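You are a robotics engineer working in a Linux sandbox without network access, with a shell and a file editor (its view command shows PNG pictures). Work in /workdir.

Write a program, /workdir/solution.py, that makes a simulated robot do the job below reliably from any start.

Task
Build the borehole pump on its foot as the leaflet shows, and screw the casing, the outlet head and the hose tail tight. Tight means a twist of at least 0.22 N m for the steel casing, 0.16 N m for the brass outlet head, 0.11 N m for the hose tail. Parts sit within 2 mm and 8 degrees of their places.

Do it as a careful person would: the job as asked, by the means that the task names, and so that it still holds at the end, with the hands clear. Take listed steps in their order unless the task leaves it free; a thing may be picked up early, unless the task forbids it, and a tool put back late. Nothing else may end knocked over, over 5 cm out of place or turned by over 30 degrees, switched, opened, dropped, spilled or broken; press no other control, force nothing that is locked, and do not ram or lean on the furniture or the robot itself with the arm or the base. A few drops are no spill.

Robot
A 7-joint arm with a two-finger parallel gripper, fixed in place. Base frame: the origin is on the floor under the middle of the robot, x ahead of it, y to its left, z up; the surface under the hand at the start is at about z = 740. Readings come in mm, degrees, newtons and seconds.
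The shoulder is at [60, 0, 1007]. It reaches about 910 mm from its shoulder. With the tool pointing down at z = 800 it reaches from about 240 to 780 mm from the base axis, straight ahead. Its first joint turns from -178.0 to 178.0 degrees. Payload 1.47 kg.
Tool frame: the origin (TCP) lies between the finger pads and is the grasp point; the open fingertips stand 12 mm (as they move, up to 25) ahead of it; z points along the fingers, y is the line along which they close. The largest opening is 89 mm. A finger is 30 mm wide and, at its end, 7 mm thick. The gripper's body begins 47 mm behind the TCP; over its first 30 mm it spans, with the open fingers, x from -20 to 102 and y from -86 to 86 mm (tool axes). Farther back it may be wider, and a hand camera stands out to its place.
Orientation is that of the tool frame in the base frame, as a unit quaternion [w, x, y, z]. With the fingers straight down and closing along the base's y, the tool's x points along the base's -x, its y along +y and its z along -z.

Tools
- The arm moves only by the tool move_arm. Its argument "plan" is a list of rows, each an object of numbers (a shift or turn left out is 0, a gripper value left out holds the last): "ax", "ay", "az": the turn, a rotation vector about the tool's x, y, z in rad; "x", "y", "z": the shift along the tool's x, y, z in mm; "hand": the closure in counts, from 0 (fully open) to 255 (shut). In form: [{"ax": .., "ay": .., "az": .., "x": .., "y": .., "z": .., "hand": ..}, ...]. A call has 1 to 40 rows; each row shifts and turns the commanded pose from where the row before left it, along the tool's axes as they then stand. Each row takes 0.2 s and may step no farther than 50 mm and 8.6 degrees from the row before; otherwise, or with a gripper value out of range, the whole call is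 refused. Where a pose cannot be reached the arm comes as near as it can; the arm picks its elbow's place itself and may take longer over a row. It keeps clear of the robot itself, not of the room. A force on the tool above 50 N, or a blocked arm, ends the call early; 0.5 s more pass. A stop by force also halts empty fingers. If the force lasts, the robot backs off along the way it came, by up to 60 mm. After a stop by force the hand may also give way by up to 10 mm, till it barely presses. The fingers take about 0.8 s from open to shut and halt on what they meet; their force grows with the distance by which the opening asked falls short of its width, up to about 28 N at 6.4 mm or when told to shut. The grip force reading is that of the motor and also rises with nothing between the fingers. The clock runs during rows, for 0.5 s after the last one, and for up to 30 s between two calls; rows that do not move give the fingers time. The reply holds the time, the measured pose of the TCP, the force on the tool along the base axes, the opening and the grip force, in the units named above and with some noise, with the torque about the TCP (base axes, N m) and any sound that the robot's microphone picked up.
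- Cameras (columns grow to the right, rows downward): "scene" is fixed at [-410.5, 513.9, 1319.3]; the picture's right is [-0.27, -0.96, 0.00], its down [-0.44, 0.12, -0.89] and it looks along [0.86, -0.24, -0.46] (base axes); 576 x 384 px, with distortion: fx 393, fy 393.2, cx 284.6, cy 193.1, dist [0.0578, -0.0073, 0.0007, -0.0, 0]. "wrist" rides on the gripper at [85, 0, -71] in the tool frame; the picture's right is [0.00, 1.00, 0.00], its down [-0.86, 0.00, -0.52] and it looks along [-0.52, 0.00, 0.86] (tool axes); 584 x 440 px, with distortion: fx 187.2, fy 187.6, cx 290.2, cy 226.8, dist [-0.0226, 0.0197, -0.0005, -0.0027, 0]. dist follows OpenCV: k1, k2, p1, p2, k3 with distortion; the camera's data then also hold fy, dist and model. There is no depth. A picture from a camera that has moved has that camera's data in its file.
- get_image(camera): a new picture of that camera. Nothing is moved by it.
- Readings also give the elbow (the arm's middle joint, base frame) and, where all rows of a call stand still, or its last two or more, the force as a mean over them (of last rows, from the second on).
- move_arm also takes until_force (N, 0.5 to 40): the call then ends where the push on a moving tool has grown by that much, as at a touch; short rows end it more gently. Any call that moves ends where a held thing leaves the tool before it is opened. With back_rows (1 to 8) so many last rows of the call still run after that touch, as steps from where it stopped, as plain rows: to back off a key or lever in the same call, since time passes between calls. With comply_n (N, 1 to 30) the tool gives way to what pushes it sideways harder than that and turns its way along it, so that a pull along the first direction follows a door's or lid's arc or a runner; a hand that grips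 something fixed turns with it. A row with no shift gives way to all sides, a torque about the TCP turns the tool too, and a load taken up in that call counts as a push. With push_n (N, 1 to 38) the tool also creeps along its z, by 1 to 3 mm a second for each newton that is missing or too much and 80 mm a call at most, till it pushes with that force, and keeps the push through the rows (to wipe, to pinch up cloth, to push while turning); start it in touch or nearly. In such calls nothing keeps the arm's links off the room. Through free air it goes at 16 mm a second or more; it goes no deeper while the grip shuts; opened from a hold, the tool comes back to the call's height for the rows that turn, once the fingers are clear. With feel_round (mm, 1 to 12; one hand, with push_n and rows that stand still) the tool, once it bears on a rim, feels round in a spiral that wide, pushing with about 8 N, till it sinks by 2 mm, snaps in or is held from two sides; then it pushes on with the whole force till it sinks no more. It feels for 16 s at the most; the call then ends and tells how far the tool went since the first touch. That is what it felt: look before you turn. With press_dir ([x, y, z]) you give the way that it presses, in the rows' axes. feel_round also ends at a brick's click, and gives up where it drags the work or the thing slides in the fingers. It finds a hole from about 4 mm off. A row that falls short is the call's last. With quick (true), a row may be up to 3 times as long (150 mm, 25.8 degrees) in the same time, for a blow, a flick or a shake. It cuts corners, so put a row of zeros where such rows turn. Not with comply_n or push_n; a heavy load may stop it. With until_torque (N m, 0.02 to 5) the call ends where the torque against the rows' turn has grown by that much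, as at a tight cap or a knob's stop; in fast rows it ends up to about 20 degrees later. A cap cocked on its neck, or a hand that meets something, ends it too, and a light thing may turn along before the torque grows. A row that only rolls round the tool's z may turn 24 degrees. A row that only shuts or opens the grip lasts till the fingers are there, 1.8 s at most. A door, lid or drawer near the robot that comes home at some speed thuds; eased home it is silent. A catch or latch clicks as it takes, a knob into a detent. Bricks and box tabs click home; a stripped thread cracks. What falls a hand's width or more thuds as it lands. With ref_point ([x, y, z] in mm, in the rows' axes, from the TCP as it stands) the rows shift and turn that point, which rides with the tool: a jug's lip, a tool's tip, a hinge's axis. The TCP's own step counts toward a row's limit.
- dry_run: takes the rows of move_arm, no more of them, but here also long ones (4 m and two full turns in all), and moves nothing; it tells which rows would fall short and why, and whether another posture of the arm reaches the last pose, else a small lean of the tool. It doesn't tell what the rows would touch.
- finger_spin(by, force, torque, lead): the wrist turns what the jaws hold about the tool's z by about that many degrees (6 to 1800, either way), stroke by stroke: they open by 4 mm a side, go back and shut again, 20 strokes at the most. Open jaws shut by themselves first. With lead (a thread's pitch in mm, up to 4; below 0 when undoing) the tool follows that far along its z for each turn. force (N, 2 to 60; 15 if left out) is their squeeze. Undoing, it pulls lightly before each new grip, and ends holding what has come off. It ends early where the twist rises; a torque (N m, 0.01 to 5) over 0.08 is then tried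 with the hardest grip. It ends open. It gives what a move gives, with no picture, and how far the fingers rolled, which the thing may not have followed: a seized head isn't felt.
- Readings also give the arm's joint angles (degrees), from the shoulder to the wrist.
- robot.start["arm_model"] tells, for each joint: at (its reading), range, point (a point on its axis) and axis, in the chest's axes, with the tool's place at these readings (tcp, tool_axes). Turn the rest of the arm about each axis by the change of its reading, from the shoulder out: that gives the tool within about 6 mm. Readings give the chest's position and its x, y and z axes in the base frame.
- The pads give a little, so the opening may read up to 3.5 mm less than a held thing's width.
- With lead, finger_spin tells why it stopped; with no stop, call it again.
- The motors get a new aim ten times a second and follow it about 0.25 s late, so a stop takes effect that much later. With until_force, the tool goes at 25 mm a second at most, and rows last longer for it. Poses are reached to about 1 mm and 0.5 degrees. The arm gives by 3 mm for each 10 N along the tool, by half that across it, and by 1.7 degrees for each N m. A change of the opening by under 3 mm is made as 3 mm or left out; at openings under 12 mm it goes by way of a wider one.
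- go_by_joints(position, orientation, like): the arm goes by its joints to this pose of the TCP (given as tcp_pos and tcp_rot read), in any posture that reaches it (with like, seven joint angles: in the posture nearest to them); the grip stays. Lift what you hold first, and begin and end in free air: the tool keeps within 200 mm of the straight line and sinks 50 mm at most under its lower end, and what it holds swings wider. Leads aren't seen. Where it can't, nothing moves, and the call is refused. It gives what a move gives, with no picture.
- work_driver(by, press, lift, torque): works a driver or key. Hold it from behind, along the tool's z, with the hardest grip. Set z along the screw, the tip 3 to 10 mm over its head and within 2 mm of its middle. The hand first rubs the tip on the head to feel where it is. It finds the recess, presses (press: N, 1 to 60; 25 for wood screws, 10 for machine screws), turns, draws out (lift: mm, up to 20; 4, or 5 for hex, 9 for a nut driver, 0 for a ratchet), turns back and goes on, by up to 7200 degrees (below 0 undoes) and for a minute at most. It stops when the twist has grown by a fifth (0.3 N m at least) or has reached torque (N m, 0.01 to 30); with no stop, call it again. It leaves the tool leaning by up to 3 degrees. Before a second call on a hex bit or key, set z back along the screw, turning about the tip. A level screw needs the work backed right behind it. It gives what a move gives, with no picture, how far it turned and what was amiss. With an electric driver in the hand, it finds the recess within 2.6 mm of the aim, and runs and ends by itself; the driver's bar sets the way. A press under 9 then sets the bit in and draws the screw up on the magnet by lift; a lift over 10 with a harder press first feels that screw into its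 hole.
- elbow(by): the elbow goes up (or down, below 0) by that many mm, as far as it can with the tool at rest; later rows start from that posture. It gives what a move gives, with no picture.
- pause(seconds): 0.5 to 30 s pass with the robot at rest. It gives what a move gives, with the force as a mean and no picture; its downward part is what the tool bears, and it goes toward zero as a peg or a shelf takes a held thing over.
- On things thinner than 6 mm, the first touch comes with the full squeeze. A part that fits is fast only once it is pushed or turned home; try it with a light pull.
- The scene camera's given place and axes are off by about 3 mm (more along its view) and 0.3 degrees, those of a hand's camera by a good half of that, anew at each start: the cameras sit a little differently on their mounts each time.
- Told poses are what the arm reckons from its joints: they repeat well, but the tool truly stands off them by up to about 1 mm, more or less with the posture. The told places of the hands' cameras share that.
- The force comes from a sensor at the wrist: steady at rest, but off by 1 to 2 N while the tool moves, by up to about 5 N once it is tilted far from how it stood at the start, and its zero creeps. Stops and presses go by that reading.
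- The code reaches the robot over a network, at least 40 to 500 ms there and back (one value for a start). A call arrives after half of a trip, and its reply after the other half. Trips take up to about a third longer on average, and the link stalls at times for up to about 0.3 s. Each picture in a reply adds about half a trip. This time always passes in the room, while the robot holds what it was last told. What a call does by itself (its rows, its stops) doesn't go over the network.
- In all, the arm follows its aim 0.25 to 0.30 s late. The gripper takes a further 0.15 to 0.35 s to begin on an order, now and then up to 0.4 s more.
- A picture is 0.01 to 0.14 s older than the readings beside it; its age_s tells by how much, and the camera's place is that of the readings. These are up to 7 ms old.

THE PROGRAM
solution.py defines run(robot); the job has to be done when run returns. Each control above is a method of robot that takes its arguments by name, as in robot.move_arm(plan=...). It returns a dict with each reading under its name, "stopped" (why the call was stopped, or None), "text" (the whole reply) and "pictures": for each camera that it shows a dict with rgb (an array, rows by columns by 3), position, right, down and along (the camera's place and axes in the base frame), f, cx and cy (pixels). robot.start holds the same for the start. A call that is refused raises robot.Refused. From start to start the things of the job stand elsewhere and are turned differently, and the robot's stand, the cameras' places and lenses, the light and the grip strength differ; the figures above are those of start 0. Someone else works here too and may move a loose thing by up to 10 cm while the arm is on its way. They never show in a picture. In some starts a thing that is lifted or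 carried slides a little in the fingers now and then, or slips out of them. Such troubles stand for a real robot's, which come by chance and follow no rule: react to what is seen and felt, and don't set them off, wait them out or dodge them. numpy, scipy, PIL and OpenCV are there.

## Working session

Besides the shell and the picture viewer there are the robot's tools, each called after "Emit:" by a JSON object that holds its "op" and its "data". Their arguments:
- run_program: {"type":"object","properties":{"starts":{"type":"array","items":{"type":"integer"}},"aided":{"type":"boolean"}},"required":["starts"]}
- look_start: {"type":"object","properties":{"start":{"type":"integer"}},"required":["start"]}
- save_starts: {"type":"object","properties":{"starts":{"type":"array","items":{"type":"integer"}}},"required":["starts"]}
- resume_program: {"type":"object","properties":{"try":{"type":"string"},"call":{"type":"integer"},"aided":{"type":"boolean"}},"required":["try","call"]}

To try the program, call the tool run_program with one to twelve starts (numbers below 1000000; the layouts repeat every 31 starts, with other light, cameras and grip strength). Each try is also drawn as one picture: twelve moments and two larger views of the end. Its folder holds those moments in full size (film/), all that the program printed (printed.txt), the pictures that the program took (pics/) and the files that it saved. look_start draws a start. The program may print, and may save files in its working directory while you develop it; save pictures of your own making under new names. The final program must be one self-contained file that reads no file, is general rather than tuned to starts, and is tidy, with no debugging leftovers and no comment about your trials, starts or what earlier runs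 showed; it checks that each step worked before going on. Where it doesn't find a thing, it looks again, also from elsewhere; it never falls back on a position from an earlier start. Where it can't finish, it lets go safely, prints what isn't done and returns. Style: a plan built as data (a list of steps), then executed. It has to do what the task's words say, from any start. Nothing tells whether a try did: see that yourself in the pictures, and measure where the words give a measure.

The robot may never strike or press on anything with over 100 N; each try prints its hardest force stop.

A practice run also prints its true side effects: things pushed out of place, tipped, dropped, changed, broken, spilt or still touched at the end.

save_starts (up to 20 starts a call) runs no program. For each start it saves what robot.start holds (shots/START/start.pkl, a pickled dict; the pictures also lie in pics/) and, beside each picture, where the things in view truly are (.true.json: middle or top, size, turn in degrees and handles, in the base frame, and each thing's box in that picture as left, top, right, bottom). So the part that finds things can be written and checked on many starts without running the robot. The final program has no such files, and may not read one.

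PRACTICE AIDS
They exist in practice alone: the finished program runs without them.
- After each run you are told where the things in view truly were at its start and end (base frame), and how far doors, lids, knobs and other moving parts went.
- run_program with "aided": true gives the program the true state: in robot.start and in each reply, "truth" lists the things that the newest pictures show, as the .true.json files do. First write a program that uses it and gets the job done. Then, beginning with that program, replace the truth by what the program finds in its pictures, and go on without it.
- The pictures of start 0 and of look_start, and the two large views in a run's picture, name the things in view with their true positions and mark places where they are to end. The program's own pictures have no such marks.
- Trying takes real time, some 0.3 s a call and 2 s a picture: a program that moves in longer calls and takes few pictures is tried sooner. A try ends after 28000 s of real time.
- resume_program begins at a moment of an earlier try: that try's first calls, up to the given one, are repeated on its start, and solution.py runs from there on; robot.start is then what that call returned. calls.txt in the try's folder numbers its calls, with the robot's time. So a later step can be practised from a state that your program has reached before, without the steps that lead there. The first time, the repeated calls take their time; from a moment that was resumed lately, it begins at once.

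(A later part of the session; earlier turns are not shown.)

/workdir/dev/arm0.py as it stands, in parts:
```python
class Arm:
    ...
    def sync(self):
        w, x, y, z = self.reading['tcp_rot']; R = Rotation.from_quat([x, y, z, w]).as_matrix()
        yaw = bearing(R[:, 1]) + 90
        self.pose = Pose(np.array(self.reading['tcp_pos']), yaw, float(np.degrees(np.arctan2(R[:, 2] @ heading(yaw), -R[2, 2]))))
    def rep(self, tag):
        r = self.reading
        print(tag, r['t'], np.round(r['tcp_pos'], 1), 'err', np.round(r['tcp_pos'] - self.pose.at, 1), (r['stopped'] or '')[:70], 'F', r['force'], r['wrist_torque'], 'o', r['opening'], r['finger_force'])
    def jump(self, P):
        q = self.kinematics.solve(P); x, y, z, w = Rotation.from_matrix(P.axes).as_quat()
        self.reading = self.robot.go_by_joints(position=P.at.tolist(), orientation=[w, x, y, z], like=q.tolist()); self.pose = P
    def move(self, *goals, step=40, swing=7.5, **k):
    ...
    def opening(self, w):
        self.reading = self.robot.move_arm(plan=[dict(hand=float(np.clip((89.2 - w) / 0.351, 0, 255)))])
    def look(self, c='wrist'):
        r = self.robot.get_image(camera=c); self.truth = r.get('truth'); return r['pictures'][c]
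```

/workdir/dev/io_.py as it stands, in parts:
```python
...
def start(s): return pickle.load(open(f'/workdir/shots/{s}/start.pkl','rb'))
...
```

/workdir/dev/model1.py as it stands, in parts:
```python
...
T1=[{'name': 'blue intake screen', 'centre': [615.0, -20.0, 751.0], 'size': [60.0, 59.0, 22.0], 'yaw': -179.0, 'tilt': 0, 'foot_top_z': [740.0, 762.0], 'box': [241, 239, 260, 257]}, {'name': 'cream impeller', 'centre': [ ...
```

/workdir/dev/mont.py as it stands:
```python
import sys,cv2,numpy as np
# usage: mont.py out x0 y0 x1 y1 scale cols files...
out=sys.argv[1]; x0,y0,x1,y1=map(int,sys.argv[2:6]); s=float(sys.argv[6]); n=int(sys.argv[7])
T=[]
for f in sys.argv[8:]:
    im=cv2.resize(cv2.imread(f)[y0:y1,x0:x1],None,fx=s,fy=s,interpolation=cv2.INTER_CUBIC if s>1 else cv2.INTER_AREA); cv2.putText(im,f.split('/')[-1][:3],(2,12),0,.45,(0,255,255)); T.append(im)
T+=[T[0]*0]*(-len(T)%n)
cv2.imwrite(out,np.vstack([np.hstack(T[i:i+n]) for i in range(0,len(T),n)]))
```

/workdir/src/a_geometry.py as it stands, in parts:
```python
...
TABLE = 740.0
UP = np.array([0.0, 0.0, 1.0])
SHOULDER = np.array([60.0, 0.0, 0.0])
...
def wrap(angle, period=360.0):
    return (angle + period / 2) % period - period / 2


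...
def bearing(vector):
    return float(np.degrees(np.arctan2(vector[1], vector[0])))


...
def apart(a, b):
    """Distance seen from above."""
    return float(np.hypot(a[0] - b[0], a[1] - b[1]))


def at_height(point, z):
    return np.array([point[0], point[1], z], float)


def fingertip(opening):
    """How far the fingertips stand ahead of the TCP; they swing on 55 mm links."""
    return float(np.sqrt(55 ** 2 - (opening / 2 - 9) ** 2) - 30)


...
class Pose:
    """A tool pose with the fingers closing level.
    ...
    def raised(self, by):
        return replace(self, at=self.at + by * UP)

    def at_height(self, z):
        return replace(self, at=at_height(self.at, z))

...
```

Emit:
{"op": "resume_program", "data": {"try": "runs/009_start1", "call": 65, "aided": true}}

```text
start 1: the program ran to its end; ended at 280 s after 104 calls; force stops 0; side effects: none; picture: runs/011_start1/film.png
truly, at the start (base frame, mm): blue intake screen middle [615.0, -20.0, 751.0], turned -179.0 degrees; cream impeller middle [632.0, 167.0, 746.0], turned 70.0 degrees; black diffuser middle [357.0, -69.0, 751.0], turned -123.0 degrees; cream impeller middle [383.0, 164.0, 746.0], turned 19.0 degrees; black diffuser middle [486.0, -127.0, 751.0], turned 7.0 degrees; cream impeller middle [456.0, 206.0, 746.0], turned 48.0 degrees; black diffuser middle [490.0, -208.0, 751.0], turned -136.0 degrees; cream impeller middle [638.0, 246.0, 746.0], turned 98.0 degrees; black diffuser middle [372.0, -262.0, 751.0], turned -165.0 degrees; cream impeller middle [375.0, 31.0, 746.0], turned -138.0 degrees; black diffuser middle [348.0, -158.0, 751.0], turned -70.0 degrees; green shaft guide middle [583.0, -229.0, 755.0], turned 51.0 degrees; red poppet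 middle [366.0, 238.0, 755.0], turned -14.0 degrees; steel casing middle [560.0, -327.0, 812.0], turned 4.0 degrees; brass outlet head middle [590.0, -105.0, 758.0], turned 65.0 degrees; hose tail middle [589.0, 375.0, 763.0], turned -6.0 degrees
truly, at the end (base frame, mm): blue intake screen middle [520.0, 40.0, 779.0], turned -177.0 degrees; black diffuser middle [520.0, 40.0, 815.0], turned -39.0 degrees; black diffuser middle [521.0, 40.0, 834.0], turned 23.0 degrees; black diffuser middle [521.0, 40.0, 853.0], turned -110.0 degrees; black diffuser middle [520.0, 40.0, 872.0], turned -125.0 degrees; black diffuser middle [520.0, 40.0, 891.0], turned 32.0 degrees; green shaft guide middle [520.0, 40.0, 914.0], turned 75.0 degrees; red poppet middle [519.0, 40.0, 931.0], turned -126.0 degrees; steel casing middle [560.0, -327.0, 812.0], turned 4.0 degrees; brass outlet head middle [590.0, -105.0, 758.0], turned 65.0 degrees; hose tail middle [589.0, 375.0, 763.0], turned -6.0 degrees; leaflet middle [784.0, 40.0, 873.0], turned -90.0 degrees; small drilled block middle [560.0, 285.0, 751.0], turned -90.0 degrees
0, 845.0], 23.0, 0), ('cream imp', [845.0, 856.0], 30.0, 0)]
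black diffuser 144.5 [ 485.2 -206.   773.9] err [-0.4 -0.1  0.9]  F [-0.5, 0.1, 0.5] [-0.01, -0.02, 0.01] o 48.8 27.4
 down bottom 842.9 154.6 [515.5  40.  875.9] err [ 0.9 -0.3  0. ] stopped in row 2: the force on the tool changed by as much as was aske F [-0.3, 0.7, 1.4] [-0.04, -0.04, -0.03] o 48.8 27.7
   [('cream imp', [845.0, 856.0], 30.0, 0), ('black dif', [842.0, 864.0], -110.0, 0)]
cream impeller 168.3 [633.3 245.6 769.8] err [-0.1  0.3 -0.3]  F [-0.4, 0.5, -0.1] [-0.05, -0.05, -0.05] o 38.5 27.8
 down bottom 863.6 176.3 [515.1  40.7 893.7] err [0.3 0.4 0. ] stopped in row 2: the force on the tool changed by as much as was aske F [-0.6, 0.5, 1.0] [-0.04, -0.03, -0.02] o 38.5 28.2
   [('black dif', [842.0, 864.0], -110.0, 0), ('cream imp', [864.0, 875.0], 90.0, 0)]
black diffuser 187.4 [ 367.9 -259.1  773. ] err [-0.4 -0.2  0. ]  F [-0.1, 0.1, 0.0] [-0.01, -0.01, 0.01] o 48.1 27.7
 down bottom 860.8 196.2 [515.7  39.7 893.8] err [ 1.1 -0.6  3.8]  F [-2.4, -0.6, 8.4] [0.02, 0.12, -0.01] o 48.1 27.9
   [('cream imp', [864.0, 875.0], 90.0, 0), ('black dif', [861.0, 883.0], -125.0, 0)]
cream impeller 209.8 [373.4  26.4 770.3] err [-0.2 -0.2  0.2]  F [-0.4, 0.1, -0.1] [0.01, -0.05, -0.03] o 38.5 27.8
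 down bottom 885.2 218.4 [515.3  40.4 915.3] err [0.5 0.1 0. ] stopped in row 1: the force on the tool changed by as much as was aske F [-0.3, -0.1, 1.4] [0.01, 0.02, 0.01] o 38.5 27.6
   [('black dif', [861.0, 883.0], -125.0, 0), ('cream imp', [883.0, 894.0], 150.0, 0)]
black diffuser 230.5 [ 348.4 -152.8  772.8] err [-0.3  0.4 -0.2]  F [-0.3, -0.1, 0.4] [0.04, -0.03, 0.03] o 48.8 27.8
 down bottom 880.2 238.5 [515.3  40.7 913.2] err [0.7 0.4 4.2]  F [-1.2, -0.4, 6.7] [0.1, 0.07, 0.04] o 48.5 26.5
   [('cream imp', [883.0, 894.0], 150.0, 0), ('black dif', [880.0, 902.0], 32.0, 0)]
green shaft guide 249.5 [ 577.  -226.2  778.7] err [-0.   0.2 -0.2]  F [-0.4, 0.2, 0.4] [-0.02, -0.02, 0.01] o 48.5 27.2
 down bottom 898.8 257.1 [513.3  40.9 937.7] err [0.4 0.6 3.8]  F [-4.3, -1.1, 7.4] [0.07, 0.05, 0.03] o 48.5 28.1
   [('black dif', [880.0, 902.0], 32.0, 0), ('green sha', [899.0, 929.0], 75.0, 0)]
red poppet 269.0 [367.4 234.2 789. ] err [0.1 0.3 0.1]  F [-0.1, 0.1, 0.1] [-0.01, -0.01, 0.0] o 12.9 27.7
 down bottom 916.6 276.7 [515.7  40.4 965.5] err [0.6 0.1 5.6]  F [-1.2, 0.3, 6.8] [0.09, 0.01, 0.02] o 12.9 28.0
   [('green sha', [899.0, 929.0], 75.0, 0), ('red poppe', [916.0, 946.0], -126.0, 0)]
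```

```bash
cd /workdir && cut -c1-330 runs/011_start1/printed.txt | head -24
```

```text
cream impeller 123.3 [451.8 204.4 770.7] err [ 0.2 -0.2  0.6]  F [-0.4, 0.2, 0.1] [-0.02, -0.04, -0.02] o 38.5 28.1
 down bottom 845.6 132.3 [515.7  40.2 875.7] err [ 0.9 -0.1  0. ] stopped in row 2: the force on the tool changed by as much as was aske F [-0.2, 0.7, 1.6] [-0.04, -0.06, -0.02] o 38.5 27.8
   [('black dif', [823.0, 845.0], 23.0, 0), ('cream imp', [845.0, 856.0], 30.0, 0)]
black diffuser 144.5 [ 485.2 -206.   773.9] err [-0.4 -0.1  0.9]  F [-0.5, 0.1, 0.5] [-0.01, -0.02, 0.01] o 48.8 27.4
 down bottom 842.9 154.6 [515.5  40.  875.9] err [ 0.9 -0.3  0. ] stopped in row 2: the force on the tool changed by as much as was aske F [-0.3, 0.7, 1.4] [-0.04, -0.04, -0.03] o 48.8 27.7
   [('cream imp', [845.0, 856.0], 30.0, 0), ('black dif', [842.0, 864.0], -110.0, 0)]
cream impeller 168.3 [633.3 245.6 769.8] err [-0.1  0.3 -0.3]  F [-0.4, 0.5, -0.1] [-0.05, -0.05, -0.05] o 38.5 27.8
 down bottom 863.6 176.3 [515.1  40.7 893.7] err [0.3 0.4 0. ] stopped in row 2: the force on the tool changed by as much as was aske F [-0.6, 0.5, 1.0] [-0.04, -0.03, -0.02] o 38.5 28.2
   [('black dif', [842.0, 864.0], -110.0, 0), ('cream imp', [864.0, 875.0], 90.0, 0)]
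black diffuser 187.4 [ 367.9 -259.1  773. ] err [-0.4 -0.2  0. ]  F [-0.1, 0.1, 0.0] [-0.01, -0.01, 0.01] o 48.1 27.7
 down bottom 860.8 196.2 [515.7  39.7 893.8] err [ 1.1 -0.6  3.8]  F [-2.4, -0.6, 8.4] [0.02, 0.12, -0.01] o 48.1 27.9
   [('cream imp', [864.0, 875.0], 90.0, 0), ('black dif', [861.0, 883.0], -125.0, 0)]
cream impeller 209.8 [373.4  26.4 770.3] err [-0.2 -0.2  0.2]  F [-0.4, 0.1, -0.1] [0.01, -0.05, -0.03] o 38.5 27.8
 down bottom 885.2 218.4 [515.3  40.4 915.3] err [0.5 0.1 0. ] stopped in row 1: the force on the tool changed by as much as was aske F [-0.3, -0.1, 1.4] [0.01, 0.02, 0.01] o 38.5 27.6
   [('black dif', [861.0, 883.0], -125.0, 0), ('cream imp', [883.0, 894.0], 150.0, 0)]
black diffuser 230.5 [ 348.4 -152.8  772.8] err [-0.3  0.4 -0.2]  F [-0.3, -0.1, 0.4] [0.04, -0.03, 0.03] o 48.8 27.8
 down bottom 880.2 238.5 [515.3  40.7 913.2] err [0.7 0.4 4.2]  F [-1.2, -0.4, 6.7] [0.1, 0.07, 0.04] o 48.5 26.5
   [('cream imp', [883.0, 894.0], 150.0, 0), ('black dif', [880.0, 902.0], 32.0, 0)]
green shaft guide 249.5 [ 577.  -226.2  778.7] err [-0.   0.2 -0.2]  F [-0.4, 0.2, 0.4] [-0.02, -0.02, 0.01] o 48.5 27.2
 down bottom 898.8 257.1 [513.3  40.9 937.7] err [0.4 0.6 3.8]  F [-4.3, -1.1, 7.4] [0.07, 0.05, 0.03] o 48.5 28.1
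   [('black dif', [880.0, 902.0], 32.0, 0), ('green sha', [899.0, 929.0], 75.0, 0)]
red poppet 269.0 [367.4 234.2 789. ] err [0.1 0.3 0.1]  F [-0.1, 0.1, 0.1] [-0.01, -0.01, 0.0] o 12.9 27.7
 down bottom 916.6 276.7 [515.7  40.4 965.5] err [0.6 0.1 5.6]  F [-1.2, 0.3, 6.8] [0.09, 0.01, 0.02] o 12.9 28.0
   [('green sha', [899.0, 929.0], 75.0, 0), ('red poppe', [916.0, 946.0], -126.0, 0)]
```

```bash
cd /workdir && tail -2 runs/011_start1/calls.txt
cat > dev/x4.py <<'EOF'
AX = np.array([519.6, 40.3, 0])
def run(robot):
    robot.start.update(robot.pause(seconds=0.5)) if 'tcp_pos' not in robot.start else None
    a = Arm(robot); t = [t for t in T1 if 'casing' in t['name']][0]
    p = at_height(t['centre'], TABLE); az = bearing(p - SHOULDER)
    P = Pose(p + 126 * UP, az, 0)
    a.opening(80); a.jump(P.at_height(1000)); a.move(P.raised(50)); a.look(); a.move(P, until_force=8); a.opening(0); a.rep('grip'); a.look()
    a.move(P.at_height(1100)); a.look()
    Q = Pose(at_height(AX, 952 + 126), 0, 0); a.jump(Q.at_height(1100)); a.move(Q); a.look(); a.rep('over')
    for z in (935, 920, 900, 860, 820, 785):
        ok = a.move(Q.at_height(z + 126), until_force=10); a.rep('down bottom %.1f' % (a.reading['tcp_pos'][2] - 126))
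        if not ok: break
    a.look(); print([(u['name'][:9], u['centre'], u['foot_top_z'], u['yaw'], u['tilt']) for u in a.truth if apart(u['centre'], AX) < 15][-2:])
EOF
cat src/a_geometry.py dev/model1.py dev/arm0.py dev/x4.py > solution.py
```

```text
168 279.4 s move_arm
169 279.6 s get_image
```

Emit:
{"op": "resume_program", "data": {"try": "runs/011_start1", "call": 168, "aided": true}}

```text
start 1: the program ran to its end; ended at 308 s after 19 calls; force stops 0; side effects: bp casing is still touched; picture: runs/012_start1/film.png
truly, at the start (base frame, mm): blue intake screen middle [615.0, -20.0, 751.0], turned -179.0 degrees; cream impeller middle [632.0, 167.0, 746.0], turned 70.0 degrees; black diffuser middle [357.0, -69.0, 751.0], turned -123.0 degrees; cream impeller middle [383.0, 164.0, 746.0], turned 19.0 degrees; black diffuser middle [486.0, -127.0, 751.0], turned 7.0 degrees; cream impeller middle [456.0, 206.0, 746.0], turned 48.0 degrees; black diffuser middle [490.0, -208.0, 751.0], turned -136.0 degrees; cream impeller middle [638.0, 246.0, 746.0], turned 98.0 degrees; black diffuser middle [372.0, -262.0, 751.0], turned -165.0 degrees; cream impeller middle [375.0, 31.0, 746.0], turned -138.0 degrees; black diffuser middle [348.0, -158.0, 751.0], turned -70.0 degrees; green shaft guide middle [583.0, -229.0, 755.0], turned 51.0 degrees; red poppet middle [366.0, 238.0, 755.0], turned -14.0 degrees; steel casing middle [560.0, -327.0, 812.0], turned 4.0 degrees; brass outlet head middle [590.0, -105.0, 758.0], turned 65.0 degrees; hose tail middle [589.0, 375.0, 763.0], turned -6.0 degrees
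truly, at the end (base frame, mm): blue intake screen middle [520.0, 40.0, 779.0], turned -177.0 degrees; green shaft guide middle [520.0, 40.0, 914.0], turned 75.0 degrees; red poppet middle [520.0, 40.0, 932.0], turned -125.0 degrees; steel casing middle [520.0, 40.0, 868.0], turned 38.0 degrees; brass outlet head middle [590.0, -105.0, 758.0], turned 65.0 degrees; hose tail middle [589.0, 375.0, 763.0], turned -6.0 degrees; leaflet middle [784.0, 40.0, 873.0], turned -90.0 degrees; small drilled block middle [560.0, 285.0, 751.0], turned -90.0 degrees
grip 291.7 [ 560.2 -327.   866.4] err [0.2 0.  0.4]  F [0.2, 0.0, 0.0] [-0.06, -0.01, 0.03] o 54.8 28.4
over 296.6 [ 519.6   40.4 1078.8] err [0.  0.1 0.8]  F [-0.2, 0.1, -2.5] [-0.01, -0.04, 0.0] o 54.8 28.3
down bottom 934.5 298.1 [ 519.8   40.2 1060.5] err [ 0.2 -0.1 -0.5]  F [-0.2, 0.1, -2.8] [0.0, -0.02, 0.0] o 54.8 27.7
down bottom 920.0 299.4 [ 519.9   40.  1046. ] err [ 0.3 -0.3  0. ]  F [-0.4, 0.2, -3.0] [-0.03, -0.06, 0.01] o 54.8 27.7
down bottom 900.0 300.8 [ 519.5   39.9 1026. ] err [-0.1 -0.4  0. ]  F [-0.2, 0.2, -2.6] [-0.03, -0.02, 0.01] o 54.8 28.4
down bottom 860.1 303.1 [519.5  40.1 986.1] err [-0.1 -0.2  0.1]  F [0.1, -0.1, -2.4] [0.02, 0.02, 0.01] o 54.8 27.9
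down bottom 819.5 305.3 [519.4  40.1 945.5] err [-0.2 -0.2 -0.5]  F [0.1, -0.2, -2.5] [0.04, 0.01, 0.02] o 54.8 28.4
down bottom 797.1 307.4 [519.9  40.5 923.1] err [0.3 0.2 0. ] stopped in row 1: the force on the tool changed by as much as was aske F [0.2, 0.1, -2.6] [-0.04, -0.06, -0.02] o 54.8 27.8
[('red poppe', [520.0, 40.0, 932.0], [917.0, 947.0], -125.0, 0), ('steel cas', [520.0, 40.0, 868.0], [797.0, 940.0], 38.0, 0)]
```

```bash
cd /workdir && tail -1 runs/012_start1/calls.txt; P=runs/012_start1/pics; ls $P/*.png; python3 dev/mont.py tmp/a.png 140 100 440 440 1.3 3 $(ls $P/*wrist.png | tail -5)
cat > dev/x5.py <<'EOF'
AX = np.array([519.6, 40.3, 0])
def run(robot):
    robot.start.update(robot.pause(seconds=0.5)) if 'tcp_pos' not in robot.start else None
    a = Arm(robot)
    def st():
        a.look(); print([(u['name'][:9], u['centre'], u['foot_top_z'], u['yaw'], u['tilt']) for u in a.truth if apart(u['centre'], AX) < 15][-1:])
    for i in range(5):
        a.reading = robot.finger_spin(by=360, force=20, torque=0.3, lead=2); print(a.reading['text'].replace('\n', ' | ')[:700] if i in (0, 4) or a.reading['stopped'] else '', a.reading['stopped']); a.rep('spin'); st()
        if a.reading['stopped']: break
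EOF
cat src/a_geometry.py dev/model1.py dev/arm0.py dev/x5.py > solution.py
```

```text
187 307.5 s get_image
runs/012_start1/pics/210_wrist.png
runs/012_start1/pics/213_wrist.png
runs/012_start1/pics/215_wrist.png
runs/012_start1/pics/219_wrist.png
runs/012_start1/pics/226_wrist.png
```

View /workdir/tmp/a.png

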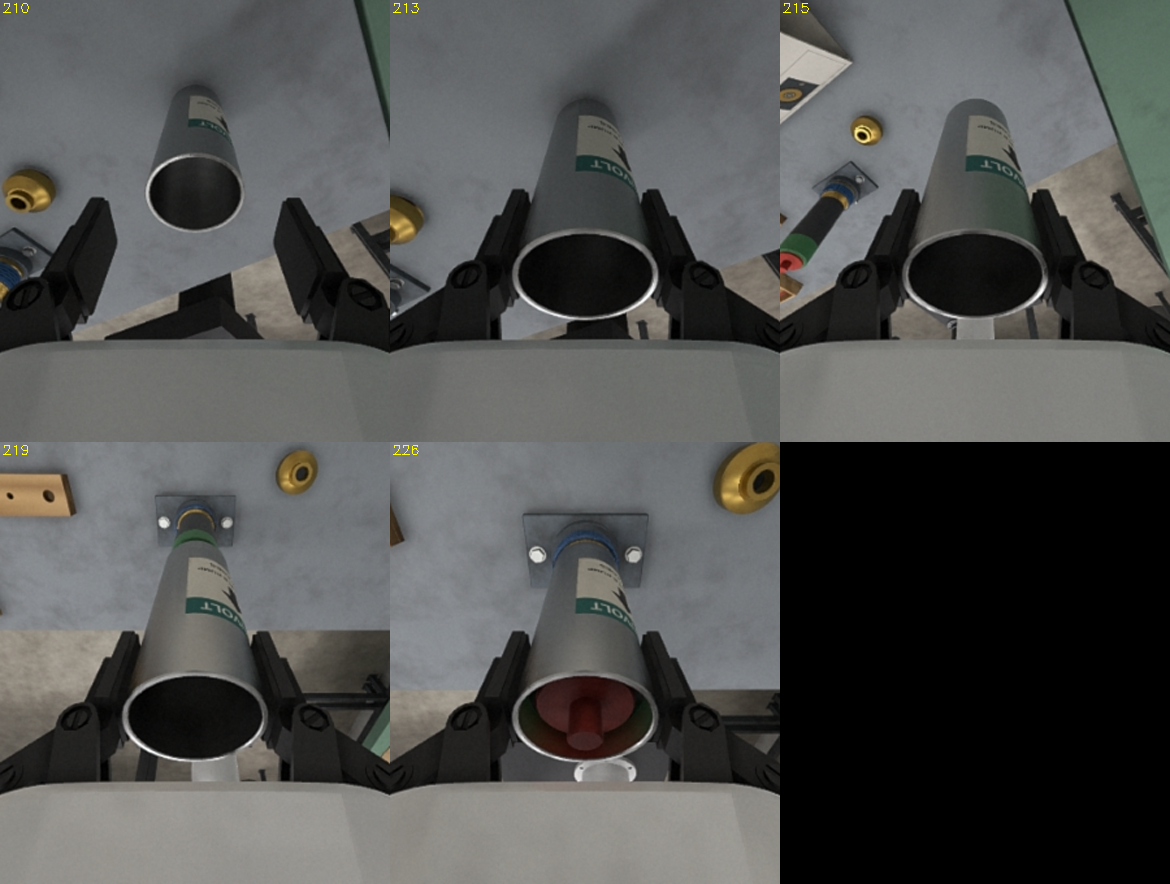

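Emit:
{"op": "resume_program", "data": {"try": "runs/012_start1", "call": 186, "aided": true}}

```text
start 1: the program ran to its end; ended at 402 s after 6 calls; force stops 0; side effects: none; picture: runs/013_start1/film.png
truly, at the start (base frame, mm): blue intake screen middle [615.0, -20.0, 751.0], turned -179.0 degrees; cream impeller middle [632.0, 167.0, 746.0], turned 70.0 degrees; black diffuser middle [357.0, -69.0, 751.0], turned -123.0 degrees; cream impeller middle [383.0, 164.0, 746.0], turned 19.0 degrees; black diffuser middle [486.0, -127.0, 751.0], turned 7.0 degrees; cream impeller middle [456.0, 206.0, 746.0], turned 48.0 degrees; black diffuser middle [490.0, -208.0, 751.0], turned -136.0 degrees; cream impeller middle [638.0, 246.0, 746.0], turned 98.0 degrees; black diffuser middle [372.0, -262.0, 751.0], turned -165.0 degrees; cream impeller middle [375.0, 31.0, 746.0], turned -138.0 degrees; black diffuser middle [348.0, -158.0, 751.0], turned -70.0 degrees; green shaft guide middle [583.0, -229.0, 755.0], turned 51.0 degrees; red poppet middle [366.0, 238.0, 755.0], turned -14.0 degrees; steel casing middle [560.0, -327.0, 812.0], turned 4.0 degrees; brass outlet head middle [590.0, -105.0, 758.0], turned 65.0 degrees; hose tail middle [589.0, 375.0, 763.0], turned -6.0 degrees
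truly, at the end (base frame, mm): blue intake screen middle [520.0, 40.0, 779.0], turned -177.0 degrees; green shaft guide middle [520.0, 40.0, 914.0], turned 74.0 degrees; red poppet middle [520.0, 40.0, 932.0], turned -126.0 degrees; steel casing middle [520.0, 40.0, 864.0], turned 48.0 degrees; brass outlet head middle [590.0, -105.0, 758.0], turned 65.0 degrees; hose tail middle [589.0, 375.0, 763.0], turned -6.0 degrees; leaflet middle [784.0, 40.0, 873.0], turned -90.0 degrees; small drilled block middle [560.0, 285.0, 751.0], turned -90.0 degrees
t: 335.9 | tcp_pos: [520.1, 40.6, 923.9] | tcp_rot: [0.004, 1.0, 0.001, 0.002] | force: [-0.2, 0.0, 0.3] | mean force: [-0.26, -0.07, 0.31] | wrist_torque: [0.0, -0.01, -0.01] | opening: 69.2 | finger_force: 0.1 | joint angles: [-3.0, 1.2, 8.2, 123.0, -0.7, 55.7, 5.5] | elbow: [117.8, 4.1, 1298.8] | chest position: [-0.1, -0.1, 1007.1] | chest axes: [[1.0, 0.0, 0.0], [0.0, 1.0, 0.0], [0.0, 0.0, 1.0]] | fingers rolled: 360.0 | strokes: 4 None
spin 335.9 [520.1  40.6 923.9] err [ 0.5  0.1 -1.3]  F [-0.2, 0.0, 0.3] [0.0, -0.01, -0.01] o 69.2 0.1
[('steel cas', [520.0, 40.0, 867.0], [795.0, 939.0], 42.0, 0)]
 None
spin 365.5 [520.2  40.6 922.2] err [ 0.6  0.1 -3. ]  F [-0.5, 0.1, 0.4] [-0.01, -0.06, 0.0] o 69.2 0.1
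[('steel cas', [520.0, 40.0, 865.0], [794.0, 937.0], 42.0, 0)]
t: 401.5 | tcp_pos: [521.1, 40.7, 922.2] | tcp_rot: [0.005, 1.0, 0.03, -0.001] | force: [-0.2, -0.4, 0.1] | mean force: [-0.26, -0.38, 0.04] | wrist_torque: [0.06, -0.02, 0.0] | opening: 69.2 | finger_force: 0.1 | joint angles: [0.5, 1.7, 4.8, 122.7, -0.8, 55.8, 2.3] | elbow: [120.9, 5.2, 1298.0] | chest position: [-0.1, -0.1, 1007.1] | chest axes: [[1.0, 0.0, 0.0], [0.0, 1.0, 0.0], [0.0, 0.0, 1.0]] | fingers rolled: 332.0 | strokes: 5 | stopped: the twist at the wrist rose to the torque asked for the twist at the wrist rose to the torque asked for
spin 401.5 [521.1  40.7 922.2] err [ 1.5  0.2 -3. ] the twist at the wrist rose to the torque asked for F [-0.2, -0.4, 0.1] [0.06, -0.02, 0.0] o 69.2 0.1
[('steel cas', [520.0, 40.0, 864.0], [792.0, 936.0], 48.0, 0)]
```

```bash
cd /workdir && head -8 runs/013_start1/printed.txt | cut -c1-900; tail -12 runs/013_start1/calls.txt
```

```text
t: 335.9 | tcp_pos: [520.1, 40.6, 923.9] | tcp_rot: [0.004, 1.0, 0.001, 0.002] | force: [-0.2, 0.0, 0.3] | mean force: [-0.26, -0.07, 0.31] | wrist_torque: [0.0, -0.01, -0.01] | opening: 69.2 | finger_force: 0.1 | joint angles: [-3.0, 1.2, 8.2, 123.0, -0.7, 55.7, 5.5] | elbow: [117.8, 4.1, 1298.8] | chest position: [-0.1, -0.1, 1007.1] | chest axes: [[1.0, 0.0, 0.0], [0.0, 1.0, 0.0], [0.0, 0.0, 1.0]] | fingers rolled: 360.0 | strokes: 4 None
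spin 335.9 [520.1  40.6 923.9] err [ 0.5  0.1 -1.3]  F [-0.2, 0.0, 0.3] [0.0, -0.01, -0.01] o 69.2 0.1
[('steel cas', [520.0, 40.0, 867.0], [795.0, 939.0], 42.0, 0)]
 None
spin 365.5 [520.2  40.6 922.2] err [ 0.6  0.1 -3. ]  F [-0.5, 0.1, 0.4] [-0.01, -0.06, 0.0] o 69.2 0.1
[('steel cas', [520.0, 40.0, 865.0], [794.0, 937.0], 42.0, 0)]
t: 401.5 | tcp_pos: [521.1, 40.7, 922.2] | tcp_rot: [0.005, 1.0, 0.03, -0.001] | force: [-0.2, -0.4, 0.1] | mean force: [-0.26, -0.38, 0.04] | wrist_torque: [0.06, -0.02, 0.0] | opening: 69.2 | finger_force: 0.1 | joint angles: [0.5, 1.7, 4.8, 122.7, -0.8, 55.8, 2.3] | elbow: [120.9, 5.2, 1298.0] | chest position: [-0.1, -0.1, 1007.1] | chest axes: [[1.0, 0.0, 0.0], [0.0, 1.0, 0.0], [0.0, 0.0, 1.0]] | fingers rolled: 332.0 | strokes: 5 | stopped: the twist at the wrist rose to the torque asked for the twist at the wrist rose to the torque asked for
spin 401.5 [521.1  40.7 922.2] err [ 1.5  0.2 -3. ] the twist at the wrist rose to the torque asked for F [-0.2, -0.4, 0.1] [0.06, -0.02, 0.0] o 69.2 0.1
181 298.1 s move_arm
182 299.4 s move_arm
183 300.8 s move_arm
184 303.1 s move_arm
185 305.3 s move_arm
186 307.3 s move_arm
187 335.9 s finger_spin
188 336.1 s get_image
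189 365.5 s finger_spin
190 365.6 s get_image
191 401.5 s finger_spin
192 401.6 s get_image
```

```bash
cd /workdir && cat > dev/x6.py <<'EOF'
AX = np.array([519.6, 40.3, 0])
def run(robot):
    a = Arm(robot)
    def st():
        a.look(); return [(u['centre'], u['yaw']) for u in a.truth if apart(u['centre'], AX) < 15][-1:]
    a.opening(0); a.rep('grip')
    for i in range(22):
        robot.move_arm(plan=[dict(az=np.radians(1 if i < 10 else 3))]); r = robot.pause(seconds=0.5); a.reading = r; a.sync()
        print('%.1f' % a.pose.yaw, r['wrist_torque'][2], st() if i % 3 == 0 else '', r['text'][r['text'].find('mean'):][:0], r.get('sound', ''))
EOF
cat src/a_geometry.py dev/model1.py dev/arm0.py dev/x6.py > solution.py
```

```text
(no output)
```

Emit:
{"op": "resume_program", "data": {"try": "runs/013_start1", "call": 191, "aided": true}}

```text
start 1: the program ran to its end; ended at 448 s after 53 calls; force stops 0; side effects: bp casing is still touched; picture: runs/014_start1/film.png
truly, at the start (base frame, mm): blue intake screen middle [615.0, -20.0, 751.0], turned -179.0 degrees; cream impeller middle [632.0, 167.0, 746.0], turned 70.0 degrees; black diffuser middle [357.0, -69.0, 751.0], turned -123.0 degrees; cream impeller middle [383.0, 164.0, 746.0], turned 19.0 degrees; black diffuser middle [486.0, -127.0, 751.0], turned 7.0 degrees; cream impeller middle [456.0, 206.0, 746.0], turned 48.0 degrees; black diffuser middle [490.0, -208.0, 751.0], turned -136.0 degrees; cream impeller middle [638.0, 246.0, 746.0], turned 98.0 degrees; black diffuser middle [372.0, -262.0, 751.0], turned -165.0 degrees; cream impeller middle [375.0, 31.0, 746.0], turned -138.0 degrees; black diffuser middle [348.0, -158.0, 751.0], turned -70.0 degrees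; green shaft guide middle [583.0, -229.0, 755.0], turned 51.0 degrees; red poppet middle [366.0, 238.0, 755.0], turned -14.0 degrees; steel casing middle [560.0, -327.0, 812.0], turned 4.0 degrees; brass outlet head middle [590.0, -105.0, 758.0], turned 65.0 degrees; hose tail middle [589.0, 375.0, 763.0], turned -6.0 degrees
truly, at the end (base frame, mm): blue intake screen middle [520.0, 40.0, 779.0], turned -177.0 degrees; green shaft guide middle [520.0, 40.0, 914.0], turned 74.0 degrees; red poppet middle [520.0, 40.0, 932.0], turned -126.0 degrees; steel casing middle [520.0, 40.0, 864.0], turned 41.0 degrees; brass outlet head middle [590.0, -105.0, 758.0], turned 65.0 degrees; hose tail middle [589.0, 375.0, 763.0], turned -6.0 degrees; leaflet middle [784.0, 40.0, 873.0], turned -90.0 degrees; small drilled block middle [560.0, 285.0, 751.0], turned -90.0 degrees
grip 403.5 [521.1  40.7 922.3] err [0. 0. 0.]  F [-0.4, -0.7, -0.1] [0.09, -0.06, 0.0] o 54.4 28.0
3.1 0.38 [([520.0, 40.0, 864.0], 48.0)]  
2.2 0.38   
1.4 0.36   
0.2 0.4 [([520.0, 40.0, 864.0], 45.0)]  
-0.6 0.39   
-1.5 0.35   
-2.9 0.38 [([520.0, 40.0, 864.0], 42.0)]  
-3.7 0.44   
-4.2 0.56   
-5.2 0.64 [([520.0, 40.0, 864.0], 41.0)]  
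-8.3 0.64   
-11.5 0.45   
-14.6 0.35 [([520.0, 40.0, 864.0], 41.0)]  
-18.2 0.22   
-20.8 0.2   
-23.1 0.61 [([520.0, 40.0, 864.0], 41.0)]  
-26.4 0.6   
-29.7 0.4   
-32.7 0.33 [([520.0, 40.0, 864.0], 41.0)]  
-35.7 0.22   
-39.2 0.2   
-41.2 0.65 [([520.0, 40.0, 864.0], 41.0)]
```

```bash
cd /workdir && cat > dev/x6.py <<'EOF'
AX = np.array([519.6, 40.3, 0])
def run(robot):
    a = Arm(robot)
    def st():
        a.look(); return [(u['foot_top_z'], u['yaw']) for u in a.truth if apart(u['centre'], AX) < 15][-1:]
    a.reading = robot.finger_spin(by=260, force=20, torque=0.3, lead=1.5); a.sync(); print(a.pose.yaw, st())
    a.opening(0); a.rep('grip')
    for i in range(26):
        robot.move_arm(plan=[dict(az=np.radians(8 if i < 3 else 3), z=1.5 * 3 / 360)]); r = robot.pause(seconds=0.5); a.reading = r; a.sync()
        print('%.1f' % a.pose.yaw, r['wrist_torque'][2], r['force'][2], st() if i % 2 == 0 else '', [k for k in r if 'sound' in k or 'hear' in k])
EOF
cat src/a_geometry.py dev/model1.py dev/arm0.py dev/x6.py > solution.py
```

```text
(no output)
```

Emit:
{"op": "resume_program", "data": {"try": "runs/013_start1", "call": 189, "aided": true}}

```text
start 1: the program ran to its end; ended at 442 s after 68 calls; force stops 0; side effects: bp casing is still touched; picture: runs/015_start1/film.png
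truly, at the start (base frame, mm): blue intake screen middle [615.0, -20.0, 751.0], turned -179.0 degrees; cream impeller middle [632.0, 167.0, 746.0], turned 70.0 degrees; black diffuser middle [357.0, -69.0, 751.0], turned -123.0 degrees; cream impeller middle [383.0, 164.0, 746.0], turned 19.0 degrees; black diffuser middle [486.0, -127.0, 751.0], turned 7.0 degrees; cream impeller middle [456.0, 206.0, 746.0], turned 48.0 degrees; black diffuser middle [490.0, -208.0, 751.0], turned -136.0 degrees; cream impeller middle [638.0, 246.0, 746.0], turned 98.0 degrees; black diffuser middle [372.0, -262.0, 751.0], turned -165.0 degrees; cream impeller middle [375.0, 31.0, 746.0], turned -138.0 degrees; black diffuser middle [348.0, -158.0, 751.0], turned -70.0 degrees; green shaft guide middle [583.0, -229.0, 755.0], turned 51.0 degrees; red poppet middle [366.0, 238.0, 755.0], turned -14.0 degrees; steel casing middle [560.0, -327.0, 812.0], turned 4.0 degrees; brass outlet head middle [590.0, -105.0, 758.0], turned 65.0 degrees; hose tail middle [589.0, 375.0, 763.0], turned -6.0 degrees
truly, at the end (base frame, mm): blue intake screen middle [520.0, 40.0, 779.0], turned -177.0 degrees; green shaft guide middle [520.0, 40.0, 914.0], turned 74.0 degrees; red poppet middle [520.0, 40.0, 932.0], turned -126.0 degrees; steel casing middle [520.0, 40.0, 864.0], turned 53.0 degrees; brass outlet head middle [590.0, -105.0, 758.0], turned 65.0 degrees; hose tail middle [589.0, 375.0, 763.0], turned -6.0 degrees; leaflet middle [784.0, 40.0, 873.0], turned -90.0 degrees; small drilled block middle [560.0, 285.0, 751.0], turned -90.0 degrees
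-80.18707481111088 [([793.0, 936.0], 143.0)]
grip 386.7 [520.6  39.9 921.7] err [0.  0.  0.1]  F [-0.5, -0.2, 0.4] [-0.01, -0.08, 0.0] o 54.4 28.5
-88.1 -0.06 0.2 [([792.0, 936.0], 135.0)] []
263.8 0.03 0.2  []
256.0 0.01 0.0 [([792.0, 936.0], 119.0)] []
253.2 0.03 0.4  []
250.0 0.0 0.2 [([792.0, 936.0], 113.0)] []
246.9 0.04 0.2  []
243.9 0.03 0.3 [([792.0, 936.0], 107.0)] []
240.9 0.02 0.4  []
238.0 0.04 0.7 [([792.0, 936.0], 101.0)] []
235.2 0.02 0.7  []
232.1 0.03 0.8 [([792.0, 936.0], 95.0)] []
228.8 0.05 0.6  []
225.9 0.04 0.7 [([792.0, 936.0], 89.0)] []
222.9 0.04 0.6  []
219.9 0.04 1.0 [([792.0, 936.0], 84.0)] []
217.0 0.03 0.9  []
213.9 0.03 0.7 [([792.0, 936.0], 78.0)] []
210.7 0.04 0.8  []
207.9 0.04 0.6 [([792.0, 936.0], 72.0)] []
205.0 0.06 0.8  []
202.1 0.09 1.0 [([792.0, 936.0], 66.0)] []
199.3 0.13 0.3  []
196.2 0.19 0.6 [([792.0, 936.0], 60.0)] []
193.3 0.25 0.7  []
190.4 0.28 0.5 [([792.0, 936.0], 55.0)] []
187.5 0.31 0.5  []
```

```bash
cd /workdir
cat > dev/x7.py <<'EOF'
AX = np.array([519.6, 40.3, 0])
def run(robot):
    a = Arm(robot)
    def st():
        a.look(); return [(u['name'][:6], u['centre'], u['foot_top_z'], u['yaw'], u['tilt']) for u in a.truth if apart(u['centre'], AX) < 15][-2:]
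    a.move(a.pose.at_height(1050))
    for name, w, h, top, tq in (('head', 55, 6.5, 952, .22), ('tail', 22, 11, 975, .15)):
        t = [t for t in T1 if name in t['name']][0]; p = at_height(t['centre'], TABLE); az = bearing(p - SHOULDER); H = h + fingertip(w)
        if name == 'tail': az += wrap(t['yaw'] - 90 - az, 60)
        P = Pose(p + H * UP, az, 0)
        a.opening(w + 20); a.jump(P.at_height(1050)); a.move(P.raised(40)); a.look(); a.move(P, until_force=8); a.opening(0); a.rep('grip'); a.look()
        a.move(P.at_height(1050)); Q = Pose(at_height(AX, top + H), 0, 0); a.jump(Q.at_height(1050)); a.move(Q); a.look(); a.rep('over')
        a.move(Q.raised(-30), until_force=8); a.rep('down bottom %.1f' % (a.reading['tcp_pos'][2] - H)); print(st())
        for i in range(6):
            a.reading = r = robot.finger_spin(by=360, force=20, torque=tq, lead=1.5); a.sync(); print(r['fingers rolled'], r['strokes'], r['stopped'], r['tcp_pos'], r['opening'], st())
            if r['stopped']: break
        a.move(a.pose.at_height(1050))
EOF
cat src/a_geometry.py dev/model1.py dev/arm0.py dev/x7.py > solution.py
```

```text
(no output)
```

Emit:
{"op": "resume_program", "data": {"try": "runs/013_start1", "call": 191, "aided": true}}

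```text
start 1: the program ran to its end; ended at 631 s after 41 calls; force stops 0; side effects: none; picture: runs/016_start1/film.png
truly, at the start (base frame, mm): blue intake screen middle [615.0, -20.0, 751.0], turned -179.0 degrees; cream impeller middle [632.0, 167.0, 746.0], turned 70.0 degrees; black diffuser middle [357.0, -69.0, 751.0], turned -123.0 degrees; cream impeller middle [383.0, 164.0, 746.0], turned 19.0 degrees; black diffuser middle [486.0, -127.0, 751.0], turned 7.0 degrees; cream impeller middle [456.0, 206.0, 746.0], turned 48.0 degrees; black diffuser middle [490.0, -208.0, 751.0], turned -136.0 degrees; cream impeller middle [638.0, 246.0, 746.0], turned 98.0 degrees; black diffuser middle [372.0, -262.0, 751.0], turned -165.0 degrees; cream impeller middle [375.0, 31.0, 746.0], turned -138.0 degrees; black diffuser middle [348.0, -158.0, 751.0], turned -70.0 degrees; green shaft guide middle [583.0, -229.0, 755.0], turned 51.0 degrees; red poppet middle [366.0, 238.0, 755.0], turned -14.0 degrees; steel casing middle [560.0, -327.0, 812.0], turned 4.0 degrees; brass outlet head middle [590.0, -105.0, 758.0], turned 65.0 degrees; hose tail middle [589.0, 375.0, 763.0], turned -6.0 degrees
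truly, at the end (base frame, mm): blue intake screen middle [520.0, 40.0, 779.0], turned -177.0 degrees; steel casing middle [520.0, 40.0, 864.0], turned 48.0 degrees; brass outlet head middle [520.0, 40.0, 948.0], turned 82.0 degrees; hose tail middle [520.0, 40.0, 980.0], turned -25.0 degrees; leaflet middle [784.0, 40.0, 873.0], turned -90.0 degrees; small drilled block middle [560.0, 285.0, 751.0], turned -90.0 degrees
grip 413.4 [ 590.2 -104.9  768.9] err [0.2 0.1 0.6]  F [-0.1, -0.4, 0.2] [0.07, -0.04, 0.0] o 54.4 27.8
over 419.7 [519.5  40.2 979.6] err [-0.1 -0.1 -0.7]  F [-0.3, -0.2, -1.8] [0.04, -0.04, 0.0] o 54.4 27.5
down bottom 935.3 421.6 [520.   40.5 963.6] err [0.4 0.2 0. ] stopped in row 1: the force on the tool changed by as much as was aske F [1.1, -0.3, -2.6] [0.02, -0.04, -0.02] o 54.0 26.9
[('steel ', [520.0, 40.0, 864.0], [792.0, 936.0], 48.0, 0), ('brass ', [520.0, 40.0, 953.0], [935.0, 970.0], 77.0, 0)]
360.0 4 None [520.3, 40.5, 962.2] 68.8 [('steel ', [520.0, 40.0, 864.0], [792.0, 936.0], 48.0, 0), ('brass ', [520.0, 40.0, 951.0], [933.0, 969.0], 77.0, 0)]
360.0 4 None [519.7, 40.5, 961.0] 68.8 [('steel ', [520.0, 40.0, 864.0], [792.0, 936.0], 48.0, 0), ('brass ', [520.0, 40.0, 950.0], [932.0, 967.0], 78.0, 0)]
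332.0 5 the twist at the wrist rose to the torque asked for [520.3, 40.5, 960.3] 68.8 [('steel ', [520.0, 40.0, 864.0], [792.0, 936.0], 48.0, 0), ('brass ', [520.0, 40.0, 948.0], [930.0, 966.0], 82.0, 0)]
grip 528.8 [589.4 375.  776.4] err [0.4 0.  0.4]  F [0.3, -0.6, 0.5] [0.08, 0.06, 0.0] o 21.8 27.6
over 534.2 [ 519.8   40.3 1010.8] err [ 0.2  0.  -0.2]  F [-0.1, -0.3, -0.5] [0.05, -0.02, 0.0] o 21.8 27.2
down bottom 961.8 536.1 [520.1  40.5 997.8] err [0.5 0.2 0. ] stopped in row 1: the force on the tool changed by as much as was aske F [-0.3, -0.2, 0.7] [0.05, -0.06, 0.0] o 21.8 27.5
[('brass ', [520.0, 40.0, 948.0], [930.0, 966.0], 82.0, 0), ('hose t', [520.0, 40.0, 984.0], [961.0, 1007.0], -30.0, 0)]
360.0 4 None [519.7, 40.4, 996.0] 34.0 [('brass ', [520.0, 40.0, 948.0], [930.0, 966.0], 82.0, 0), ('hose t', [520.0, 40.0, 983.0], [960.0, 1006.0], -30.0, 0)]
360.0 4 None [520.2, 40.3, 993.8] 34.0 [('brass ', [520.0, 40.0, 948.0], [930.0, 966.0], 82.0, 0), ('hose t', [520.0, 40.0, 981.0], [958.0, 1004.0], -31.0, 0)]
331.0 5 the twist at the wrist rose to the torque asked for [520.2, 40.6, 992.0] 34.0 [('brass ', [520.0, 40.0, 948.0], [930.0, 966.0], 82.0, 0), ('hose t', [520.0, 40.0, 980.0], [957.0, 1003.0], -25.0, 0)]
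```

```bash
cd /workdir && cut -c1-260 runs/016_start1/printed.txt | head -12; tail -32 runs/016_start1/calls.txt | tr '\n' ';'
```

```text
grip 413.4 [ 590.2 -104.9  768.9] err [0.2 0.1 0.6]  F [-0.1, -0.4, 0.2] [0.07, -0.04, 0.0] o 54.4 27.8
over 419.7 [519.5  40.2 979.6] err [-0.1 -0.1 -0.7]  F [-0.3, -0.2, -1.8] [0.04, -0.04, 0.0] o 54.4 27.5
down bottom 935.3 421.6 [520.   40.5 963.6] err [0.4 0.2 0. ] stopped in row 1: the force on the tool changed by as much as was aske F [1.1, -0.3, -2.6] [0.02, -0.04, -0.02] o 54.0 26.9
[('steel ', [520.0, 40.0, 864.0], [792.0, 936.0], 48.0, 0), ('brass ', [520.0, 40.0, 953.0], [935.0, 970.0], 77.0, 0)]
360.0 4 None [520.3, 40.5, 962.2] 68.8 [('steel ', [520.0, 40.0, 864.0], [792.0, 936.0], 48.0, 0), ('brass ', [520.0, 40.0, 951.0], [933.0, 969.0], 77.0, 0)]
360.0 4 None [519.7, 40.5, 961.0] 68.8 [('steel ', [520.0, 40.0, 864.0], [792.0, 936.0], 48.0, 0), ('brass ', [520.0, 40.0, 950.0], [932.0, 967.0], 78.0, 0)]
332.0 5 the twist at the wrist rose to the torque asked for [520.3, 40.5, 960.3] 68.8 [('steel ', [520.0, 40.0, 864.0], [792.0, 936.0], 48.0, 0), ('brass ', [520.0, 40.0, 948.0], [930.0, 966.0], 82.0, 0)]
grip 528.8 [589.4 375.  776.4] err [0.4 0.  0.4]  F [0.3, -0.6, 0.5] [0.08, 0.06, 0.0] o 21.8 27.6
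over 534.2 [ 519.8   40.3 1010.8] err [ 0.2  0.  -0.2]  F [-0.1, -0.3, -0.5] [0.05, -0.02, 0.0] o 21.8 27.2
down bottom 961.8 536.1 [520.1  40.5 997.8] err [0.5 0.2 0. ] stopped in row 1: the force on the tool changed by as much as was aske F [-0.3, -0.2, 0.7] [0.05, -0.06, 0.0] o 21.8 27.5
[('brass ', [520.0, 40.0, 948.0], [930.0, 966.0], 82.0, 0), ('hose t', [520.0, 40.0, 984.0], [961.0, 1007.0], -30.0, 0)]
360.0 4 None [519.7, 40.4, 996.0] 34.0 [('brass ', [520.0, 40.0, 948.0], [930.0, 966.0], 82.0, 0), ('hose t', [520.0, 40.0, 983.0], [960.0, 1006.0], -30.0, 0)]
201 417.9 s go_by_joints;202 419.7 s move_arm;203 419.8 s get_image;204 421.6 s move_arm;205 421.8 s get_image;206 450.3 s finger_spin;207 450.4 s get_image;208 479.2 s finger_spin;209 479.4 s get_image;210 517.6 s finger_spin;211 517.7 s get_image;212 519.0 s move_arm;213 520.3 s move_arm;214 522.4 s go_by_joints;215 524.4 s move_arm;216 524.5 s get_image;217 526.8 s move_arm;218 528.8 s move_arm;219 528.9 s get_image;220 531.0 s move_arm;221 533.2 s go_by_joints;222 534.2 s move_arm;223 534.3 s get_image;224 536.1 s move_arm;225 536.2 s get_image;226 564.3 s finger_spin;227 564.4 s get_image;228 593.2 s finger_spin;229 593.3 s get_image;230 629.7 s finger_spin;231 629.8 s get_image;232 631.0 s move_arm;
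```

```bash
cd /workdir
cat > dev/x8.py <<'EOF'
AX = np.array([519.6, 40.3, 0])
def run(robot):
    a = Arm(robot)
    def st(n=-1):
        a.look(); return [(u['yaw']) for u in a.truth if apart(u['centre'], AX) < 15][-3:]
    print(a.pose); a.look(); y = [u for u in a.truth if 'tail' in u['name']][0]['yaw']
    for name, z, yaw, n in (('tail', 992, wrap(y - 90, 60), 9), ('head', 960, 0, 9)):
        a.opening(40 if name == 'tail' else 75); a.move(Pose(at_height(AX, z), yaw, 0)); a.opening(0); a.rep('grip')
        for i in range(n):
            robot.move_arm(plan=[dict(az=np.radians(1.5))]); r = robot.pause(seconds=0.5); a.reading = r; a.sync()
            print(name, '%.1f' % a.pose.yaw, r['wrist_torque'][2], r['opening'], st() if i % 2 == 0 else '')
        a.opening(75)
EOF
cat src/a_geometry.py dev/model1.py dev/arm0.py dev/x8.py > solution.py
```

```text
(no output)
```

Emit:
{"op": "resume_program", "data": {"try": "runs/016_start1", "call": 230, "aided": true}}

```text
start 1: the program ran to its end; ended at 678 s after 55 calls; force stops 0; side effects: none; picture: runs/017_start1/film.png
truly, at the start (base frame, mm): blue intake screen middle [615.0, -20.0, 751.0], turned -179.0 degrees; cream impeller middle [632.0, 167.0, 746.0], turned 70.0 degrees; black diffuser middle [357.0, -69.0, 751.0], turned -123.0 degrees; cream impeller middle [383.0, 164.0, 746.0], turned 19.0 degrees; black diffuser middle [486.0, -127.0, 751.0], turned 7.0 degrees; cream impeller middle [456.0, 206.0, 746.0], turned 48.0 degrees; black diffuser middle [490.0, -208.0, 751.0], turned -136.0 degrees; cream impeller middle [638.0, 246.0, 746.0], turned 98.0 degrees; black diffuser middle [372.0, -262.0, 751.0], turned -165.0 degrees; cream impeller middle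 [375.0, 31.0, 746.0], turned -138.0 degrees; black diffuser middle [348.0, -158.0, 751.0], turned -70.0 degrees; green shaft guide middle [583.0, -229.0, 755.0], turned 51.0 degrees; red poppet middle [366.0, 238.0, 755.0], turned -14.0 degrees; steel casing middle [560.0, -327.0, 812.0], turned 4.0 degrees; brass outlet head middle [590.0, -105.0, 758.0], turned 65.0 degrees; hose tail middle [589.0, 375.0, 763.0], turned -6.0 degrees
truly, at the end (base frame, mm): blue intake screen middle [520.0, 40.0, 779.0], turned -177.0 degrees; steel casing middle [520.0, 40.0, 864.0], turned 41.0 degrees; brass outlet head middle [520.0, 40.0, 948.0], turned 70.0 degrees; hose tail middle [520.0, 40.0, 980.0], turned -43.0 degrees; leaflet middle [784.0, 40.0, 873.0], turned -90.0 degrees; small drilled block middle [560.0, 285.0, 751.0], turned -90.0 degrees
Pose(at=array([520.2,  40.6, 992.2]), yaw=6.311394454009999, lean=-0.7120953581107061)
grip 633.2 [519.2  40.5 992.2] err [-0.4  0.2  0.2]  F [0.2, 0.1, 0.5] [0.06, 0.05, 0.0] o 21.8 28.2
tail 3.9 0.19 21.8 [48.0, 82.0, -26.0]
tail 2.4 0.18 21.8 
tail 0.9 0.17 21.8 [48.0, 82.0, -29.0]
tail -0.6 0.19 21.8 
tail -1.9 0.26 21.8 [48.0, 81.0, -32.0]
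tail -3.4 0.25 21.8 
tail -5.2 0.29 21.8 [48.0, 78.0, -35.0]
tail -6.5 0.26 21.8 
tail -8.0 0.35 21.8 [47.0, 75.0, -37.0]
grip 657.5 [520.   40.6 960.3] err [0.4 0.3 0.3]  F [-1.9, 1.1, 2.3] [0.1, 0.06, -0.05] o 54.4 27.7
head -1.7 0.15 54.0 [47.0, 75.0, -37.0]
head -2.9 0.23 54.0 
head -4.2 0.39 54.0 [46.0, 74.0, -38.0]
head -5.8 0.39 54.0 
head -7.0 0.4 54.0 [43.0, 72.0, -41.0]
head -8.9 0.39 54.0 
head -9.6 0.65 54.0 [41.0, 70.0, -43.0]
head -11.3 0.65 54.4 
head -12.5 0.68 54.4 [41.0, 70.0, -43.0]
```

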